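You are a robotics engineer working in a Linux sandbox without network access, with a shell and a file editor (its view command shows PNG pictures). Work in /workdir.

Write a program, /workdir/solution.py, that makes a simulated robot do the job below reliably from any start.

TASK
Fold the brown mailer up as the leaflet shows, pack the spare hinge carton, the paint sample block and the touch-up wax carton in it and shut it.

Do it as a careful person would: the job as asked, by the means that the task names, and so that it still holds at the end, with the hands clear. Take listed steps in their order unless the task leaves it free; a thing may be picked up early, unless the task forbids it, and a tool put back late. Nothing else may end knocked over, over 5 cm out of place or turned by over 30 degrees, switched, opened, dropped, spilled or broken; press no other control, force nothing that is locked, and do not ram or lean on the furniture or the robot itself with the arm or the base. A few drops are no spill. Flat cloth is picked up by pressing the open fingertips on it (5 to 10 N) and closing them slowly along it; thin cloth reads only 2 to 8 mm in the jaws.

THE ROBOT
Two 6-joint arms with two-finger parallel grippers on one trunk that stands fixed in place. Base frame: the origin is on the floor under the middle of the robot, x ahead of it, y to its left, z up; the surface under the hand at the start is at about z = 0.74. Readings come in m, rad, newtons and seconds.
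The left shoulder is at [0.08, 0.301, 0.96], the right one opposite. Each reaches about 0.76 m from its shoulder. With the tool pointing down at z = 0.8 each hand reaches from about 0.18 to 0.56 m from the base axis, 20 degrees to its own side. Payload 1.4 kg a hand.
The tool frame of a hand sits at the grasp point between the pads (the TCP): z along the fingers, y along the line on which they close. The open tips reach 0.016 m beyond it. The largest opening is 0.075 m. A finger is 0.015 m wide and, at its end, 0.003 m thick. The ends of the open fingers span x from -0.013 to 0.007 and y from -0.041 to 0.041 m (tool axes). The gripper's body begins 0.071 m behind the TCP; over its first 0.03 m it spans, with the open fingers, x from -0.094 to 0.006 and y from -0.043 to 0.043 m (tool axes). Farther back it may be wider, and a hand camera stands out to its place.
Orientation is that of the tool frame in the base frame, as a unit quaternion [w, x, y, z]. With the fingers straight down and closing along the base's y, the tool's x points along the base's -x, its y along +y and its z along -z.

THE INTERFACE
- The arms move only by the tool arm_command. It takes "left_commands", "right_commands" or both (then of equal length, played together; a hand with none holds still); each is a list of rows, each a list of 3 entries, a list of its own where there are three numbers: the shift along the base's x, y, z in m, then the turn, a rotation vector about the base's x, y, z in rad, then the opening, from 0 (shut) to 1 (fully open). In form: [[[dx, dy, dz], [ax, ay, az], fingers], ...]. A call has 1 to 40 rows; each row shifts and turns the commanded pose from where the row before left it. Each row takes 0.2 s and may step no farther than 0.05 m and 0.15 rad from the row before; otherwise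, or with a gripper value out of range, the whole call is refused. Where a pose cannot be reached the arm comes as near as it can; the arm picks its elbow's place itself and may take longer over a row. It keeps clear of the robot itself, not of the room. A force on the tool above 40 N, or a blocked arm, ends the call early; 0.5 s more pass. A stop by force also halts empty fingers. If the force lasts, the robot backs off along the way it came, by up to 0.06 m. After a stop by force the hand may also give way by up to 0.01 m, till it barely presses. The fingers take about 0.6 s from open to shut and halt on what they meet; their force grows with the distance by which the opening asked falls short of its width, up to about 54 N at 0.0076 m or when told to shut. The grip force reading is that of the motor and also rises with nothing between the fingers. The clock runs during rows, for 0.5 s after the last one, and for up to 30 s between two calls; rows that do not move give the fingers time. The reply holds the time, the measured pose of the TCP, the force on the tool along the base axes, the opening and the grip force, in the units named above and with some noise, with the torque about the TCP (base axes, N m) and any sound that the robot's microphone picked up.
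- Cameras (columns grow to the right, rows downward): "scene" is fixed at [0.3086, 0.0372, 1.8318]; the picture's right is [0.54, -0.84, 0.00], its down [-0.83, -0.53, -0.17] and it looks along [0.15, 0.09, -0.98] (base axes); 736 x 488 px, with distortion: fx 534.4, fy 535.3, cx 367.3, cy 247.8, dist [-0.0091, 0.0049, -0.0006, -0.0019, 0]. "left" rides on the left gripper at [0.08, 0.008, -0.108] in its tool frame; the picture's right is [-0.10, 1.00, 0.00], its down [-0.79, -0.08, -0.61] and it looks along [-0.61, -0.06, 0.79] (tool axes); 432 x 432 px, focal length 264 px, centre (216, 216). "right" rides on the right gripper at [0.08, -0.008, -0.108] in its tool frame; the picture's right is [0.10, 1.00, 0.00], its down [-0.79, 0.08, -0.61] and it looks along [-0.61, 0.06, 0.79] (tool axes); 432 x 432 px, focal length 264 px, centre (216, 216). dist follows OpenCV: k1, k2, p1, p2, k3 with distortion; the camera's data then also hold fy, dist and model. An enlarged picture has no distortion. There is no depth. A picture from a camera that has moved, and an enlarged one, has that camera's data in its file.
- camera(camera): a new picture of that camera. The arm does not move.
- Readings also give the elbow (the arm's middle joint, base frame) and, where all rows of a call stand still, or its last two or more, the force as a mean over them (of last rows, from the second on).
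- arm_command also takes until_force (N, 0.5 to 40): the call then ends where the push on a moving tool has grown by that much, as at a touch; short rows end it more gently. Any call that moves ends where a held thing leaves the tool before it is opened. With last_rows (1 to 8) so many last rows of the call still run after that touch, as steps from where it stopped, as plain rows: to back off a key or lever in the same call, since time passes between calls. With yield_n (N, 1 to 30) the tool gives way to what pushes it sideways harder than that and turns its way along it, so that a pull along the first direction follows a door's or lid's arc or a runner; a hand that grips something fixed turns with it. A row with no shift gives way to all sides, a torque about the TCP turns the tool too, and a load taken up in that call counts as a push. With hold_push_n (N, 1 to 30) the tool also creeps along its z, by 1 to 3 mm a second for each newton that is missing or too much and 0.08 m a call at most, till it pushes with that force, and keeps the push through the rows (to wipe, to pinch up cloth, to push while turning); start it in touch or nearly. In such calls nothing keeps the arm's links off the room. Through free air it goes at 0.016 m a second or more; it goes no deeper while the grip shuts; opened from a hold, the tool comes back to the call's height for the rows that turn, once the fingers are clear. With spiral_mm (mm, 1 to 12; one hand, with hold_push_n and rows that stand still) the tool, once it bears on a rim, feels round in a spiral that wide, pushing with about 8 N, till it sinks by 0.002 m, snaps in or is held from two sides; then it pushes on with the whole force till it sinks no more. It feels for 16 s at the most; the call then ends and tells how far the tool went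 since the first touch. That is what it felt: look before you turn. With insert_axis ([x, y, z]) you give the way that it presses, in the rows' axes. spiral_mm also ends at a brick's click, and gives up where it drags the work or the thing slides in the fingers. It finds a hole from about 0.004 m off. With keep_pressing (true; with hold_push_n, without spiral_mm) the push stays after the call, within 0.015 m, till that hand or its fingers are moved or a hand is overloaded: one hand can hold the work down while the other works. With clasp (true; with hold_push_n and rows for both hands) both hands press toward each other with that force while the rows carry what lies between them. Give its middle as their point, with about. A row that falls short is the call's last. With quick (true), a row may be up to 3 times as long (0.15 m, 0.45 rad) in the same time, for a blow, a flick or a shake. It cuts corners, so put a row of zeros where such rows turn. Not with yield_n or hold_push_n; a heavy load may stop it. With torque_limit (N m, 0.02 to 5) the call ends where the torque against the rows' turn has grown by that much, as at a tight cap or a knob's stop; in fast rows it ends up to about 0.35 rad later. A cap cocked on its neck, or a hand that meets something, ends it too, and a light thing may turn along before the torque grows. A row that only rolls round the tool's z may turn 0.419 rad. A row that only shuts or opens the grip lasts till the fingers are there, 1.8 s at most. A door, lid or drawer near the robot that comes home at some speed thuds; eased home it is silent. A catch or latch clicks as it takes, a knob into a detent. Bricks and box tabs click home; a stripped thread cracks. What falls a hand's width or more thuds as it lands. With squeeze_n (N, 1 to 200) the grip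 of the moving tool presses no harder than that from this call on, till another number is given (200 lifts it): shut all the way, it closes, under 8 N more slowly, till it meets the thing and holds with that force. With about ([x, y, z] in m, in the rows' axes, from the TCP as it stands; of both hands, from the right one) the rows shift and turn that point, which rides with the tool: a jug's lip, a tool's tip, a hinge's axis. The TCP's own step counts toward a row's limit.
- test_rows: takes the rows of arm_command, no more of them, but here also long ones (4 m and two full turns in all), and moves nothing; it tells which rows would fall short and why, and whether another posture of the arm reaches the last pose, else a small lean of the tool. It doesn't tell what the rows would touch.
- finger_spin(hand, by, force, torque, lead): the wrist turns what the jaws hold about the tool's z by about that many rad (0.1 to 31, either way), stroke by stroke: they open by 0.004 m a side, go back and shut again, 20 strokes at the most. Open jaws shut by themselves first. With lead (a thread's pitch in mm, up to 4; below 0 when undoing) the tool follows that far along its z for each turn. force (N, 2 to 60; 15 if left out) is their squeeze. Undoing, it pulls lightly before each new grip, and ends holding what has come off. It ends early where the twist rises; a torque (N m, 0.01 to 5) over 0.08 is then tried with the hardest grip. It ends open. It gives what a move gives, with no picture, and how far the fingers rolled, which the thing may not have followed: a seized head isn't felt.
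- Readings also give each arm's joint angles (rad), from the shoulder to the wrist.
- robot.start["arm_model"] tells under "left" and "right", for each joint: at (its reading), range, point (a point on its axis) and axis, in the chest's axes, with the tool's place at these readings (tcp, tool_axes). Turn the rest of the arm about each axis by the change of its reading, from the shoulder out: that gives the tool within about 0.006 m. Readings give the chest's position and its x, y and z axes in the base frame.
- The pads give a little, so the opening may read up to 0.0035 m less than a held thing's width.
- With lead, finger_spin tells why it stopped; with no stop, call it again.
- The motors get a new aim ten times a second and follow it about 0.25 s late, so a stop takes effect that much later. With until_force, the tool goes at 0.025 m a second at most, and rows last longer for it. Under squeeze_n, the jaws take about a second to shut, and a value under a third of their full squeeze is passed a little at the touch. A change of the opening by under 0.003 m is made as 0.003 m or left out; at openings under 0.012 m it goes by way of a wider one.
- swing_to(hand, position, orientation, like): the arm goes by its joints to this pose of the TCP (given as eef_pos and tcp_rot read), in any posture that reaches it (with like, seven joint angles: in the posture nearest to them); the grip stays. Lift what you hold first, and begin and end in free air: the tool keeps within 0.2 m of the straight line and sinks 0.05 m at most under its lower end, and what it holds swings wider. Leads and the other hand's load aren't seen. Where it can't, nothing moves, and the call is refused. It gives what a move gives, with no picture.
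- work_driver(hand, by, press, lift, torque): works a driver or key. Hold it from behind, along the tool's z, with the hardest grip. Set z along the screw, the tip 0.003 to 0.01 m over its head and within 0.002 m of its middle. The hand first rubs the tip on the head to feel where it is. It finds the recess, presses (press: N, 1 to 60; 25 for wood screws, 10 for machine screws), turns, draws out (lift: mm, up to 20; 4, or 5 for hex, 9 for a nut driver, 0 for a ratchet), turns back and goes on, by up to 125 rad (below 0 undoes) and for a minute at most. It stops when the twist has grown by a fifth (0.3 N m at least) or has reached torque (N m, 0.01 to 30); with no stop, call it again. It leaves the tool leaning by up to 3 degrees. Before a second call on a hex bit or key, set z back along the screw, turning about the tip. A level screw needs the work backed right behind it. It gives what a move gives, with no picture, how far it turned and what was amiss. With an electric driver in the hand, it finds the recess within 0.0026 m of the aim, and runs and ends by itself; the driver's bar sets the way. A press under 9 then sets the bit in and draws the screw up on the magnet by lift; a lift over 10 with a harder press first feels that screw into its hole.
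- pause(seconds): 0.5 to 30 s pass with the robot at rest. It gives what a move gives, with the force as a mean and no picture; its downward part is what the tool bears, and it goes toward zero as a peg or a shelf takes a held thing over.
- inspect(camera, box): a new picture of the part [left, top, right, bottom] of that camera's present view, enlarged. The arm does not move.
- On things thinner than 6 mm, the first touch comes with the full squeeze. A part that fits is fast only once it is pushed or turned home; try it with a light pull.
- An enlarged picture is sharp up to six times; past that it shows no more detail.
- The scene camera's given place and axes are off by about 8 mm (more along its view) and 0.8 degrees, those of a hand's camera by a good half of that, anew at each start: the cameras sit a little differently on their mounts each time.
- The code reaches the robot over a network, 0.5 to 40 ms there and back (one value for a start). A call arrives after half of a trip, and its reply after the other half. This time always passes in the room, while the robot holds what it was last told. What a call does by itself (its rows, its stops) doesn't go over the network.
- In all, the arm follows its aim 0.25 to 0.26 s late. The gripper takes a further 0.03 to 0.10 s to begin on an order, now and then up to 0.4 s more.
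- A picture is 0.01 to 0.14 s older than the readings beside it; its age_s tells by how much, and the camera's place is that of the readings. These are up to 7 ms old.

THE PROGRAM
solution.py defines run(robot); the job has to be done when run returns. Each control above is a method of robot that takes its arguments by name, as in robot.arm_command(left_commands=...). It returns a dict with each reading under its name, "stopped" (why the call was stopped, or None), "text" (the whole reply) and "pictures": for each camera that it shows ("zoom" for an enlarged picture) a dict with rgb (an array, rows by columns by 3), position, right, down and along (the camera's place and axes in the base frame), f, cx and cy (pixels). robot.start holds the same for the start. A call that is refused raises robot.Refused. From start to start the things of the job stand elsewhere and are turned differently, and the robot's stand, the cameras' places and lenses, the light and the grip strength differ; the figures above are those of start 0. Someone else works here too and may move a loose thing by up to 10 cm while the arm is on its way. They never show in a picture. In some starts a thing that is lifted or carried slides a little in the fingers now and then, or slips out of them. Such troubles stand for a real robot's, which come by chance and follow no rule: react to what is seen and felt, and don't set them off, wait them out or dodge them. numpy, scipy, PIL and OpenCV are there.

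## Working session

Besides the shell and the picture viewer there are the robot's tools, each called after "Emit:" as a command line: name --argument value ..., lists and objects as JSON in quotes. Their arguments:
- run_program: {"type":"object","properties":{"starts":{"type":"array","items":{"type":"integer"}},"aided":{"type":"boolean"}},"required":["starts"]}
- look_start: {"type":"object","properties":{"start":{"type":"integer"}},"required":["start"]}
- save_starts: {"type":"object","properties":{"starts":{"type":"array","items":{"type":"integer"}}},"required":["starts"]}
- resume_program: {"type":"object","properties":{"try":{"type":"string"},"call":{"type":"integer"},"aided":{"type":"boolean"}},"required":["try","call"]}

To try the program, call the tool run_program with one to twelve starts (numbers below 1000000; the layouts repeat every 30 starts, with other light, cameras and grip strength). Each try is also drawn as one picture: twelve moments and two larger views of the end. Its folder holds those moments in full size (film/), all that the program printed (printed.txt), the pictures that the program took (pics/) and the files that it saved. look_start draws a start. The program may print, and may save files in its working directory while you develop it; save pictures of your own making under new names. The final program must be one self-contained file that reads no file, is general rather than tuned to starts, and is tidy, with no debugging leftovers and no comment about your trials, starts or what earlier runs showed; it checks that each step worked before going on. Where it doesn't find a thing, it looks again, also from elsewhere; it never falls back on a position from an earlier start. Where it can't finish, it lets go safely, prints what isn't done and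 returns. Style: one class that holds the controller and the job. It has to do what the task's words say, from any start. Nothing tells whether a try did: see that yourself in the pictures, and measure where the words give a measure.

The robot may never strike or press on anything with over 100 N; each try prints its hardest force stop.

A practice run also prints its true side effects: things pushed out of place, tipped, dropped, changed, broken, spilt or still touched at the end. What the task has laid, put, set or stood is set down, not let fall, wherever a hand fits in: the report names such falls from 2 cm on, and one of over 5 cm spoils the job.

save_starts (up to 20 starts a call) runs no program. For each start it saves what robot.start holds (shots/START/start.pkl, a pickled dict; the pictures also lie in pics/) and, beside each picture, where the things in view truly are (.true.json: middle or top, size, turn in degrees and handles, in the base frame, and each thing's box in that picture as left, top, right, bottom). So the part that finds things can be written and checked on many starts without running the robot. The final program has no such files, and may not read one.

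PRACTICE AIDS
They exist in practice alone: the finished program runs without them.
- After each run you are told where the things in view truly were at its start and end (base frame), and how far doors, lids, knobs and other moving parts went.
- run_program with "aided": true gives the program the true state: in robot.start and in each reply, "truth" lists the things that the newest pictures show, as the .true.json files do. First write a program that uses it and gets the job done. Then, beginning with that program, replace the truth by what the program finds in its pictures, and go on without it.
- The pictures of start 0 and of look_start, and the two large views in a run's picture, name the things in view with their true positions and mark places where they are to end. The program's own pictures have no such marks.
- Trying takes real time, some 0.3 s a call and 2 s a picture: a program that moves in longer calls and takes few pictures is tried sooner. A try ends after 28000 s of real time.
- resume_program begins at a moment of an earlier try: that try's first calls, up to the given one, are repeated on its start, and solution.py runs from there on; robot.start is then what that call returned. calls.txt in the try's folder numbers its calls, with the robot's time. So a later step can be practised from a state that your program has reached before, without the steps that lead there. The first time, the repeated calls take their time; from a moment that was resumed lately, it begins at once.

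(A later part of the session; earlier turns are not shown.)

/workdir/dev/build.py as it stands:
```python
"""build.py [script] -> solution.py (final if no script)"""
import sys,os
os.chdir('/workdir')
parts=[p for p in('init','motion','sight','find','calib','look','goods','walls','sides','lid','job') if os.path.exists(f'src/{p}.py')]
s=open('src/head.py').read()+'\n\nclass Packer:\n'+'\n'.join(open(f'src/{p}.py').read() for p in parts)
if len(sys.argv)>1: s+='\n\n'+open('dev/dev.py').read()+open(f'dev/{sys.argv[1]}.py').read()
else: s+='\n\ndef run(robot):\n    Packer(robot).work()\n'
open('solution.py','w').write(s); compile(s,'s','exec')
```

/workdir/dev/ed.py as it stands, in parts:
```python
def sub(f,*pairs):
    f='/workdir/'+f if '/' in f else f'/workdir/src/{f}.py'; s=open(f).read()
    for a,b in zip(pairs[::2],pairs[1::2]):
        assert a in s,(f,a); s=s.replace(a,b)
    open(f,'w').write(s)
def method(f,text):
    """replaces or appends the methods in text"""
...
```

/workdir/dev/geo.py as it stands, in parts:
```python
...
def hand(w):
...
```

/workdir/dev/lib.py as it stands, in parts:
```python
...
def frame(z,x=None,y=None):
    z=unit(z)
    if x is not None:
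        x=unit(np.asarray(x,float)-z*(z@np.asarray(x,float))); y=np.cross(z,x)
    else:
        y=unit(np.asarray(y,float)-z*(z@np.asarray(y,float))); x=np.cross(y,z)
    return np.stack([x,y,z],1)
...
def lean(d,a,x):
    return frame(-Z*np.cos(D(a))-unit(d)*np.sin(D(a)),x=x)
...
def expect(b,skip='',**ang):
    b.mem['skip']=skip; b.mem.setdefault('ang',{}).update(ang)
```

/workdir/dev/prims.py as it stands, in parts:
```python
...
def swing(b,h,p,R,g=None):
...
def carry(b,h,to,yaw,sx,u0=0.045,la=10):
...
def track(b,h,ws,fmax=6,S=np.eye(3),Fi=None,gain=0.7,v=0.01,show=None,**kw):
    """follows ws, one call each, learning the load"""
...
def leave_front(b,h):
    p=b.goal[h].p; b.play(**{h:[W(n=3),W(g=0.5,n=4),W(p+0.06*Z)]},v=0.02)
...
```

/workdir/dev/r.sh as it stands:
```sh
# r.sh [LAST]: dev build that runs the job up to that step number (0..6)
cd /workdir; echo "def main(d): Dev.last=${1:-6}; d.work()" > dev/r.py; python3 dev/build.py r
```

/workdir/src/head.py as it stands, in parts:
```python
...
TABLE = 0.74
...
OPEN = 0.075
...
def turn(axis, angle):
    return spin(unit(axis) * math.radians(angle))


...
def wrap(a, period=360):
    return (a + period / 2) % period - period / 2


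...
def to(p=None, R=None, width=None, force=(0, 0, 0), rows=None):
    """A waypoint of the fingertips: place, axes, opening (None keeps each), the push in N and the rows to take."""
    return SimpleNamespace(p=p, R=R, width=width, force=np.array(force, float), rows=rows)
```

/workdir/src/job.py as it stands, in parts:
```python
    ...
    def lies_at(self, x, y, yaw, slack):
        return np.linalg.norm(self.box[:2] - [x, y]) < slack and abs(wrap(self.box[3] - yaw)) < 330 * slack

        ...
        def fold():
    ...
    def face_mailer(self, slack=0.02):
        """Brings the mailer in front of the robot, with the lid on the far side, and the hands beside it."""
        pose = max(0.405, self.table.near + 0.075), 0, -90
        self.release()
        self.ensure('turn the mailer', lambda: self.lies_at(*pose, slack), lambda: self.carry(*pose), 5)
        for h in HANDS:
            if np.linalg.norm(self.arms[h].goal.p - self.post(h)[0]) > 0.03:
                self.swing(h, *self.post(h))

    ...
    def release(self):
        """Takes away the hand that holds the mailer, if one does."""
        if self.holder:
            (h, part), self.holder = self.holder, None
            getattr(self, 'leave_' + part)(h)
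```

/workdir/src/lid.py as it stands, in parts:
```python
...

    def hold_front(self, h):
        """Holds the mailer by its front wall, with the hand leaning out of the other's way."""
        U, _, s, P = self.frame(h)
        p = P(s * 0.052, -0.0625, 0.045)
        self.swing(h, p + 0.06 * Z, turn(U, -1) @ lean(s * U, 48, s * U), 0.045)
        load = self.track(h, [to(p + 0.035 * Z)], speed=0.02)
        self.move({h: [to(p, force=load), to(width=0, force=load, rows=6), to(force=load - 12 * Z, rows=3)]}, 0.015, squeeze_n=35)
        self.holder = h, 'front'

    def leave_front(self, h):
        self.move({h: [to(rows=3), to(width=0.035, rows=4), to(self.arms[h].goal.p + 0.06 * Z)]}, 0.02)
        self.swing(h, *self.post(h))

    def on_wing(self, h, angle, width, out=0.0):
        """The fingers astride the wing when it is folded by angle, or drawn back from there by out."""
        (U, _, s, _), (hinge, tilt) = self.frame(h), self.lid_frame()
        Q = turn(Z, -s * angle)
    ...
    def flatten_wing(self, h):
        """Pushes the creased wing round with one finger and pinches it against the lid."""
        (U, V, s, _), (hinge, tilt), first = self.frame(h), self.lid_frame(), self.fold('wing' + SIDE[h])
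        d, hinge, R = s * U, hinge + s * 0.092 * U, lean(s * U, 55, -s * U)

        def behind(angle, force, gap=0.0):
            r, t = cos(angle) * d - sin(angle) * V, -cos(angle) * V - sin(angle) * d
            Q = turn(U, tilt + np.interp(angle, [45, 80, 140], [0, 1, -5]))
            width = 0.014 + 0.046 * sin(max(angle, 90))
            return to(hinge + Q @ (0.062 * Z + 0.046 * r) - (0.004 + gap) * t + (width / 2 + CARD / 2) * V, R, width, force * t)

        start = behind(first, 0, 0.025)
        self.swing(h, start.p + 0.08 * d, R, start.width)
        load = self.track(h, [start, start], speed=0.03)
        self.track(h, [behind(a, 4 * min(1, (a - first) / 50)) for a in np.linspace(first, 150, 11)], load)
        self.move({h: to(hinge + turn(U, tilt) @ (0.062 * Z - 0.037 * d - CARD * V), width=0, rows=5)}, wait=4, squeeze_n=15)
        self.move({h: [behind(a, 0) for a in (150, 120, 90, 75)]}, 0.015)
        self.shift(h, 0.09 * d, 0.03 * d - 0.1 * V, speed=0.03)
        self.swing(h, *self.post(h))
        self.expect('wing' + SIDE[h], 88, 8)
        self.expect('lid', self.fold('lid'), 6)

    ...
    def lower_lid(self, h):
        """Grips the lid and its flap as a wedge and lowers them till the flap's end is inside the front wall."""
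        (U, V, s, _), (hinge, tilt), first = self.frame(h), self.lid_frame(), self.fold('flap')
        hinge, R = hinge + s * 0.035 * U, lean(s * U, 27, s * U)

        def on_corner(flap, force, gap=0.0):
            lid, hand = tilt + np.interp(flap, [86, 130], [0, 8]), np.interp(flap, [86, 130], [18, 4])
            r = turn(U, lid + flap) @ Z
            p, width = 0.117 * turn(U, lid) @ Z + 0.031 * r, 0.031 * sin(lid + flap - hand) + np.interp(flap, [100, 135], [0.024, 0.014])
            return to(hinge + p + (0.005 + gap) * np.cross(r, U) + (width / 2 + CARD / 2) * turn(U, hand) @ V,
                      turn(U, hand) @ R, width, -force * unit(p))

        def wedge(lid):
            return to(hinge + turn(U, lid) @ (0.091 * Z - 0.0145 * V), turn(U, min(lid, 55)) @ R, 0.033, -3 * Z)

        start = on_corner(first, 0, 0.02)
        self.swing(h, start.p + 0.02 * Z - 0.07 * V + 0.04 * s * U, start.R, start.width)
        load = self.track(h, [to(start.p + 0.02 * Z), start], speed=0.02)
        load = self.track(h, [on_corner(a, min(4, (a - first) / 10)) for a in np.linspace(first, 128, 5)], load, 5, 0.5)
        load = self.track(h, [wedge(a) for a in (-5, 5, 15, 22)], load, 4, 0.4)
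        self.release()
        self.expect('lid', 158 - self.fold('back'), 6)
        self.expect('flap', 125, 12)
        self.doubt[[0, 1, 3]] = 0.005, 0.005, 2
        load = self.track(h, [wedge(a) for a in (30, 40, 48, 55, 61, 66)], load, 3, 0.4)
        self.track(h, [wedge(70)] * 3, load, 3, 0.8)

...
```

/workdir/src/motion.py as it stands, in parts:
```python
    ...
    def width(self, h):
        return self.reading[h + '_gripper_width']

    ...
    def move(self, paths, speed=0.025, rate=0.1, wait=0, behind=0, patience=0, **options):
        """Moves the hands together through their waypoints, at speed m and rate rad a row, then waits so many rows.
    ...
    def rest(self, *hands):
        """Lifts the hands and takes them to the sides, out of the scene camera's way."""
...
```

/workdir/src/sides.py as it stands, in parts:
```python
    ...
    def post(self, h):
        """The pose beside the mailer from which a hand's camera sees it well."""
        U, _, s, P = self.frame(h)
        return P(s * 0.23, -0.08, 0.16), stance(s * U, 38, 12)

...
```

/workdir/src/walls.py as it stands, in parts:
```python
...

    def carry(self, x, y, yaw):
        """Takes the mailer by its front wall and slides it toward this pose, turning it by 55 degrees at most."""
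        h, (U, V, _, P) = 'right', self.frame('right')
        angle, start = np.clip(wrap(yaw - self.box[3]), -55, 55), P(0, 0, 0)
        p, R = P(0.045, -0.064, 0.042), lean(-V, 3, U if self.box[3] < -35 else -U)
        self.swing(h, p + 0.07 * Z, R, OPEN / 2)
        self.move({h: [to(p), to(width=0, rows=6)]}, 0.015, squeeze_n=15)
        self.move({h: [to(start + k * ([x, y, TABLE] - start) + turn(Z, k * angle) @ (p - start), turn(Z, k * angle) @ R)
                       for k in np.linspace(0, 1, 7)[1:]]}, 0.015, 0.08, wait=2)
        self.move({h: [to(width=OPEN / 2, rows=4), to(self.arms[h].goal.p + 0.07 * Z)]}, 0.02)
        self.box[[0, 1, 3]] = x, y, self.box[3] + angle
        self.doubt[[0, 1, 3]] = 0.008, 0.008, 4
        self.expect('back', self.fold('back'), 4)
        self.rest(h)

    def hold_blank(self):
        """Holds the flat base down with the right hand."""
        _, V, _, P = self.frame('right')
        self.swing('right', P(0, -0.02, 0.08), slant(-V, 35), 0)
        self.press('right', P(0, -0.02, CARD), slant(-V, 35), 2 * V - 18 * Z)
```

```bash
cd /workdir; cat > /tmp/e.py <<'EOF'
import sys; sys.path.insert(0,'dev')
from ed import *
method('lid','''    def leave_front(self, h):
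        """Lets go of the front wall and rises away from the lid, whose wings may hang over the hand."""
        V, p = self.frame(h)[1], self.arms[h].goal.p
        self.move({h: [to(rows=3), to(width=0.046, rows=3), to(p - 0.016 * V + 0.004 * Z, rows=2), to(p - 0.018 * V + 0.035 * Z),
                       to(p - 0.04 * V + 0.06 * Z)]}, 0.02)
        self.swing(h, *self.post(h))
''')
sub('lid',"wait=4, squeeze_n=15)","wait=5, squeeze_n=15)",
"""for a in (-5, 5, 15, 22)], load, 4, 0.4)
        self.release()
        self.expect('lid', 158 - self.fold('back'), 6)
        self.expect('flap', 125, 12)
        self.doubt[[0, 1, 3]] = 0.005, 0.005, 2
        load = self.track(h, [wedge(a) for a in (30, 40, 48, 55, 61, 66)], load, 3, 0.4)
""","""for a in (-5, 5, 15)], load, 4, 0.4)
        self.release()
        self.expect('lid', 158 - self.fold('back'), 6)
        self.expect('flap', 125, 12)
        self.doubt[[0, 1, 3]] = 0.005, 0.005, 2
        load = self.track(h, [wedge(a) for a in (23, 31, 40, 48, 55, 61, 66)], load, 3, 0.4)
""")
method('walls','''    def carry(self, x, y, yaw):
        """Takes the mailer by its front wall and slides it toward this pose, turning it by 55 degrees at most."""
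        h, (U, V, _, P) = 'right', self.frame('right')
        angle, start = np.clip(wrap(yaw - self.box[3]), -55, 55), P(0, 0, 0)
        if self.winged():
            self.hold_front(h)
        else:
            p = P(0.045, -0.064, 0.042)
            self.swing(h, p + 0.07 * Z, lean(-V, 3, U if self.box[3] < -35 else -U), OPEN / 2)
            self.move({h: [to(p), to(width=0, rows=6)]}, 0.015, squeeze_n=15)
        p, R = self.arms[h].goal.p, self.arms[h].goal.R
        if self.width(h) > 0.008:
            raise RuntimeError('the fingers missed the front wall')
        self.move({h: [to(start + k * ([x, y, TABLE] - start) + turn(Z, k * angle) @ (p - start), turn(Z, k * angle) @ R)
                       for k in np.linspace(0, 1, 7)[1:]]}, 0.015, 0.08, wait=2)
        self.box[[0, 1, 3]] = x, y, self.box[3] + angle
        self.doubt[[0, 1, 3]] = 0.008, 0.008, 4
        self.expect('back', self.fold('back'), 4)
        if self.holder:
            return self.release()
        self.move({h: [to(width=OPEN / 2, rows=4), to(self.arms[h].goal.p + 0.07 * Z)]}, 0.02)
        self.rest(h)
''')
sub('lid','''    def hold_front(self, h):''','''    def winged(self):
        """Whether a wing is folded, so that it hangs over the mailer."""
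        return max(self.fold('wing-'), self.fold('wing+')) > 30

    def hold_front(self, h):''')
sub('job',"lambda: self.lies_at(*pose, slack), lambda: self.carry(*pose), 5)","lambda: self.lies_at(*pose, 0.04 if self.winged() else slack), lambda: self.carry(*pose), 5)")
EOF
python3 /tmp/e.py; grep -h "carry<" runs/12[68]_start*/log.txt | grep -o " w[0-9]*" | sort | uniq -c; cat dev/dryall.sh; cat src/sight.py
```

```text
      3  w0
      1  w13
      1  w17
      1  w19
     18  w2
     78  w3
     11  w37
    193  w38
cd /workdir; rm -f /tmp/d*,*.txt; for g in 0,1,2,3,4,5,6,7,8,9,10,11,12,13,14 15,16,17,18,19,20,21,22,23,24,25,26,27,28,29; do python3 dev/dry2.py $g > /tmp/d$g.txt & done; wait; cat /tmp/d*,*.txt | grep -v 'ok ' | sed 's/\[pull[^]]*\]//g'; cat /tmp/d*,*.txt | grep -c 'ok '
    # ---- Seeing the mailer ----

    def cut_pieces(self):
        """Cuts the blank's edges, creases and slots into short pieces that can be sought in a picture."""
        rows, self.sides = [], []
        for k, (parent, hinge, out, outline) in enumerate(PANELS.values()):
            corners = np.array(outline, float)
            children = [c for c in PANELS.values() if c[0] == NAMES[k]]
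            sides = []
            for a, b in zip(corners, np.roll(corners, -1, 0)):
                normal = unit([b[1] - a[1], a[0] - b[0]])
                normal *= np.sign(normal @ (a - corners.mean(0)))
                sides.append([*normal, -normal @ a / 1000])
                own = parent and normal @ out < -0.999
                if not own and any(normal @ c[2] > 0.999 for c in children):
                    continue
                count = round(np.linalg.norm(b - a) / 20)
                for i in range(count):
                    p, q = (a + (b - a) * (i + f) / count for f in (0.06, 0.94))
                    notch = NAMES[k] == 'front' and not own and min(abs(p[0]), abs(q[0])) < 10
                    if not notch:
                        rows.append([k, CREASE if own else CUT, *p, *q, *normal])
            self.sides.append(sides + sides[:1] * (8 - len(sides)))
        rows += [[0, SLOT, u, v - 12, u, v + 12, 1, 0] for u in (-96.8, 96.8) for v in (-32.4, 32.4)]
        rows = np.array(rows)
        self.sides = np.array(self.sides)
        self.owner, self.kind = rows[:, :2].T.astype(int)
        self.ends = np.pad(rows[:, 2:6].reshape(-1, 2, 2) / 1000, ((0, 0), (0, 0), (0, 1)))
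        self.outward = np.pad(rows[:, 6:], ((0, 0), (0, 1)))
        self.parent = np.array([NAMES.index(p[0] or 'base') for p in PANELS.values()])
        self.hinge = np.array([[*p[1], 0] for p in PANELS.values()]) / 1000
        self.axis = np.cross([[*p[2], 0] for p in PANELS.values()], Z)
        self.carries = np.eye(len(NAMES))
        for k in range(1, len(NAMES)):
            self.carries[k] += self.carries[self.parent[k]]

    def panel_frames(self, box):
        """The place of every panel for the state box: u, v, z of the base, its yaw and two tilts, then the folds."""
        R = [turn(Z, box[3]) @ spin(np.radians([box[4], box[5], 0]))]
        t = [box[:3] + (TABLE + CARD / 2) * Z]
        for k in range(1, len(NAMES)):
            Q, up = turn(self.axis[k], box[5 + k]), self.parent[k]
            R.append(R[up] @ Q)
            t.append(t[up] + R[up] @ (self.hinge[k] - Q @ self.hinge[k]))
        return np.array(R), np.array(t)

    def hidden(self, points, eye, R, t):
        """Which points a panel hides from the eye."""
        p = np.einsum('pkj,kji->pki', points[:, None] - t, R)
        e = np.einsum('kj,kji->ki', eye - t, R)
        share = p[..., 2] / (p[..., 2] - e[:, 2] + 1e-12)
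        hit = p + share[..., None] * (e - p)
        hit[..., 2] = 1
        inside = np.einsum('pki,ksi->pks', hit, self.sides).max(2) < 0.0003
        return (inside & (share < 1) & (share * np.linalg.norm(e - p, axis=2) > 0.0045)).any(1)

    def lines(self, view, box, wanted=True):
        """The pieces that the camera should see: where they lie in the picture and how they should look."""
        R, t = self.panel_frames(box)
        own, kind, crease = self.owner, self.kind, self.kind == CREASE
        ends = np.einsum('nij,nej->nei', R[own], self.ends) + t[own, None]
        middle, along = ends.mean(1), unit(ends[:, 1] - ends[:, 0])
        ray = unit(view.eye - middle)
        face, other = R[own, :, 2], R[self.parent[own], :, 2]
        outward = np.einsum('nij,nj->ni', R[own], self.outward)
        across = unit(np.cross(along, ray))
        fold = box[5 + own]
        front, behind = dots(face, ray) > 0, dots(other, ray) > 0
        band = (kind == SLOT) | ((kind == CUT) & (dots(outward, ray) > 0.1))
        flat = crease & (np.abs(fold) < 25)
        shift = face * np.where(front, CARD / 2, -CARD / 2)[:, None] * (~band | (kind == SLOT))[:, None]
        inner = unit(face + other + 1e-9) * np.sign(fold + 1e-9)[:, None]
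        hollow = (front == (fold > 0)) & (behind == (fold > 0))
        reach = CARD / 2 * np.where(hollow, 1 / np.maximum(cos(fold / 2), 0.4), -1)
        shift[crease & ~flat] = (inner * reach[:, None])[crease & ~flat]
        width = np.where(kind == SLOT, 0.004 * dots(outward, across), CARD * dots(face, across))
        width = np.abs(np.where(flat, 0.008 * dots(outward, across), width))
        ends, middle = ends + shift[:, None], middle + shift
        local = (ends - view.eye) @ view.axes
        depth = np.maximum(local[..., 2], 0.01)
        pixels = view.f * local[..., :2] / depth[..., None] + view.centre
        size = np.array(view.shade.shape[::-1])
        keep = wanted & (depth.min(1) > 0.03) & ((pixels > 2) & (pixels < size - 3)).all((1, 2))
        keep &= (np.linalg.norm(pixels[:, 1] - pixels[:, 0], axis=1) > 6) & (front | ~(flat | (kind == SLOT)))
        keep[keep] = ~self.hidden(middle[keep], view.eye, R, t)
        pixels, middle, depth = pixels[keep], middle[keep], depth[keep].mean(1)
        normal = unit(pixels[:, 1] - pixels[:, 0])[:, ::-1] * [1, -1]
        slope = np.c_[normal, -dots(normal, pixels.mean(1) - view.centre) / view.f]
        slope = (slope * view.f / depth[:, None]) @ view.axes.T
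        pivots, axes = np.einsum('kij,kj->ki', R, self.hinge) + t, np.einsum('kij,kj->ki', R, self.axis)
        folds = dots(np.cross(middle[:, None] - pivots, slope[:, None]), axes) * self.carries[own[keep]]
        turns = np.cross(middle - t[0], slope) @ np.stack([Z, R[0, :, 0], R[0, :, 1]], 1)
        return SimpleNamespace(
            piece=np.flatnonzero(keep), pixels=pixels, normal=normal, band=band[keep], flat=flat[keep],
            width=width[keep] * view.f / depth, by_box=np.c_[slope, np.radians(np.c_[turns, folds[:, 1:]])],
            by_eye=-np.c_[slope, np.cross(middle - view.eye, slope)], blur=np.where(crease[keep], 0.0005, 0.0003) * view.f / depth)

    @staticmethod
    def evidence(view, lines, reach):
        """For each line and each sideways offset up to reach pixels: how much likelier than chance it lies there."""
        pad = 12
        offsets = np.arange(-reach - pad, reach + pad + 1)
        a, b = lines.pixels[:, :1], lines.pixels[:, 1:]
        grid = (a + np.linspace(0, 1, 14)[:, None] * (b - a))[:, :, None] + offsets[:, None] * lines.normal[:, None, None]
        grid = (grid - 0.5).astype(np.float32).reshape(-1, len(offsets), 2)
        shade, blind = (cv2.remap(im, grid, None, cv2.INTER_LINEAR, borderValue=1).reshape(len(a), 14, -1)
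                        for im in (view.shade, view.blind))
        slope = np.gradient(shade, axis=2)
        trimmed = np.sort(slope, axis=1)[:, 2:-2].mean(1)
        step = np.abs(trimmed - gaussian_filter1d(trimmed, 4, axis=1))
        busy = np.abs(slope).mean(1)
        busy = np.maximum(busy - np.median(busy, axis=1, keepdims=True), 0)
        rows, at = np.arange(len(a))[:, None], np.arange(pad, len(offsets) - pad)

        def aside(table, by):
            x = at + by[:, None]
            i = np.floor(x).astype(int)
            return table[rows, i] * (i + 1 - x) + table[rows, i + 1] * (x - i)

        half = np.clip(lines.width / 2, 1, pad - 2)
        band = np.sqrt(aside(busy, half) * aside(busy, -half))
        level = gaussian_filter1d(shade.mean(1), 0.8, axis=1)
        valley = np.maximum(np.minimum(aside(level, half + 1), aside(level, -half - 1)) - level[:, at], 0)
        strength = np.where(lines.flat[:, None], np.minimum(valley / 0.015, 2.2),
                            np.where(lines.band[:, None], np.maximum(band / 0.012, np.minimum(valley / 0.03, 3)), step[:, at] / 0.004))
        score = np.log1p(strength ** 2) ** 2
        seen = blind.max(1)[:, at] < 0.5
        usual = ((score * seen).sum(1, keepdims=True) + 10) / (seen.sum(1, keepdims=True) + 10)
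        return np.where(seen, 0.25 + 0.75 * score / usual, 1)

    @staticmethod
    def best_match(odds, slopes, blur, start, tries, scatter):
        """The unknowns, in units of their spread, that put most lines on edges; the lines were drawn for start."""
        reach, count = odds.shape[1] // 2, len(start)
        offsets, rows = np.arange(-reach, reach + 1.0), np.arange(len(odds))
        x = start + scatter * np.random.default_rng(0).normal(size=(tries, count)) * (np.arange(tries) > 0)[:, None]
        for width in [w for w in (6, 4, 2.5, 1.5) if w < reach / 4] + [0.9]:
            mass = gaussian_filter1d(odds, width, axis=1, mode='nearest')
            edge = gaussian_filter1d(odds - 0.24, width, axis=1, mode='nearest')
            pull = gaussian_filter1d((odds - 0.24) * offsets, width, axis=1, mode='nearest') / edge
            for _ in range(5):
                at = (x - start) @ slopes.T
                i = np.clip(np.round(at).astype(int) + reach, 0, 2 * reach)
                weight = (edge / (mass + 1))[rows, i] * (np.abs(at) < reach) / (0.6 * width ** 2 + blur ** 2)
                weighted = slopes.T * weight[:, None]
                stiffness = weighted @ slopes + np.eye(count)
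                x = np.linalg.solve(stiffness, weighted @ (pull[rows, i] + slopes @ start)[..., None])[..., 0]
        gain = np.log(mass[rows, i]) * (np.abs(at) < reach)
        best = np.argmax(gain.sum(1) - dots(x, x) / 2)
        return x[best], stiffness[best], gain[best]

    def prepare(self, picture):
        """A picture as log brightness and as blueness against the wood, with masks of wood or card and of the robot."""
        rgb = np.asarray(picture['rgb'], np.float32)
        view = SimpleNamespace(
            shade=cv2.GaussianBlur(np.log(rgb.mean(2) + 12), (0, 0), 0.6), f=picture['f'],
            centre=np.array([picture['cx'], picture['cy']]), eye=np.array(picture['position'], float),
            axes=Rotation.from_matrix(np.array([picture[k] for k in ('right', 'down', 'along')]).T).as_matrix())
        soft = np.log(cv2.GaussianBlur(rgb, (0, 0), 0.8) + 4)
        tint, light = soft[..., 2] - soft[..., 0], soft.mean(2)
        cells = self.plan(view, np.dstack([tint, light, np.ones_like(tint)]), np.array([0.5, 0, TABLE]), 80, 0.01)
        cells = cells[cells[..., 2] > 0.999]
        cells = cells if len(cells) > 100 else np.dstack([tint, light]).reshape(-1, 2)
        wood = np.median(cells[np.abs(cells[:, 0] - np.percentile(cells[:, 0], 25) - 0.02) < 0.08], axis=0)
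        view.tint = tint - wood[0]
        view.wood = np.abs(view.tint) < 0.2
        grey = ((view.tint > 0.2) & (view.tint - 0.3 * (light - wood[1]) > 0.4)).astype(np.uint8)
        view.blind = cv2.dilate(cv2.morphologyEx(grey, cv2.MORPH_OPEN, np.ones((5, 5))), np.ones((9, 9))).astype(np.float32)
        return view

    def fit(self, views, box, box_spread, eye_spreads):
        """Moves the cameras and the mailer's state till the model lies on the pictures' edges.

        The columns of all spreads are the same independent unknowns, each of unit variance."""
        x = np.zeros(box_spread.shape[1])
        for stage, (tries, scatter) in enumerate(((128, 1), (16, 0.3), (1, 0), (1, 0))):
            moved = [self.nudged(view, spread @ x) for view, spread in zip(views, eye_spreads)]
            lines = [self.lines(view, box + box_spread @ x) for view in moved]
            slopes = np.concatenate([l.by_box @ box_spread + l.by_eye @ e for l, e in zip(lines, eye_spreads)])
            if len(slopes) < 4:
                return SimpleNamespace(box=box, score=0)
            reach = 16 - 2 * stage if stage else int(np.clip(3 * np.percentile(np.linalg.norm(slopes, axis=1), 80), 10, 45))
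            odds = np.concatenate([self.evidence(view, l, reach) for view, l in zip(moved, lines) if len(l.piece)])
            x, stiffness, gain = self.best_match(odds, slopes, np.concatenate([l.blur for l in lines]), x, tries, scatter)
        return SimpleNamespace(box=box + box_spread @ x, score=gain.sum() - x @ x / 2, x=x, stiffness=stiffness, gain=gain,
                               lines=lines, views=[self.nudged(view, spread @ x) for view, spread in zip(views, eye_spreads)])

    @staticmethod
    def nudged(view, move):
        return SimpleNamespace(**{**vars(view), 'eye': view.eye + move[:3], 'axes': spin(move[3:]) @ view.axes})
```

```bash
cd /workdir; sh dev/r.sh; time sh dev/dryall.sh; python3 dev/build.py; python3 -m pyflakes solution.py 2>&1 | head; wc solution.py; grep -n "#" solution.py | grep -v "# ----" | head -20; nproc; mkdir -p keep; cp solution.py keep/sol129.py
```

```text
30
python3.13: No module named pyflakes
  1880  13549 103300 solution.py
26:EYE, SIGHT = np.array([0.08, 0, -0.124]), np.array([-0.44, 0, 0.9])  # a hand's camera from its fingertips, and its clear view
27:UPRIGHT = 87.5  # the long walls have to stand within 2.5 degrees of this for a side wall to roll in
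29:# Per moving joint: its motor's stiffness in N m / rad and lag in rad; then what its reading misses: the play in rad,
30:# the droop in rad for each metre that the hand hangs out, and the share of the motor's lag that the link yields too.
39:# Outer points of a hand, from its fingertips: the tips, its body, its camera and the wrist.
43:# Length, width and height of the things to pack.
47:SLOTS = {HINGE: (0.053, 12), PAINT: (-0.053, -12), WAX: (0.0, 0)}  # u, and how far the hand leans off the side wall
49:# The blank, in mm: parent, a point on the crease, the way the panel runs from it, and its outline.
72:# Where chains of panels may stand when a fold has failed.
78:# Points (u, v) near the rim of the flat blank, where fingertips can slide and turn it.
2
real	1m9.312s
user	2m6.975s
sys	0m0.677s
```

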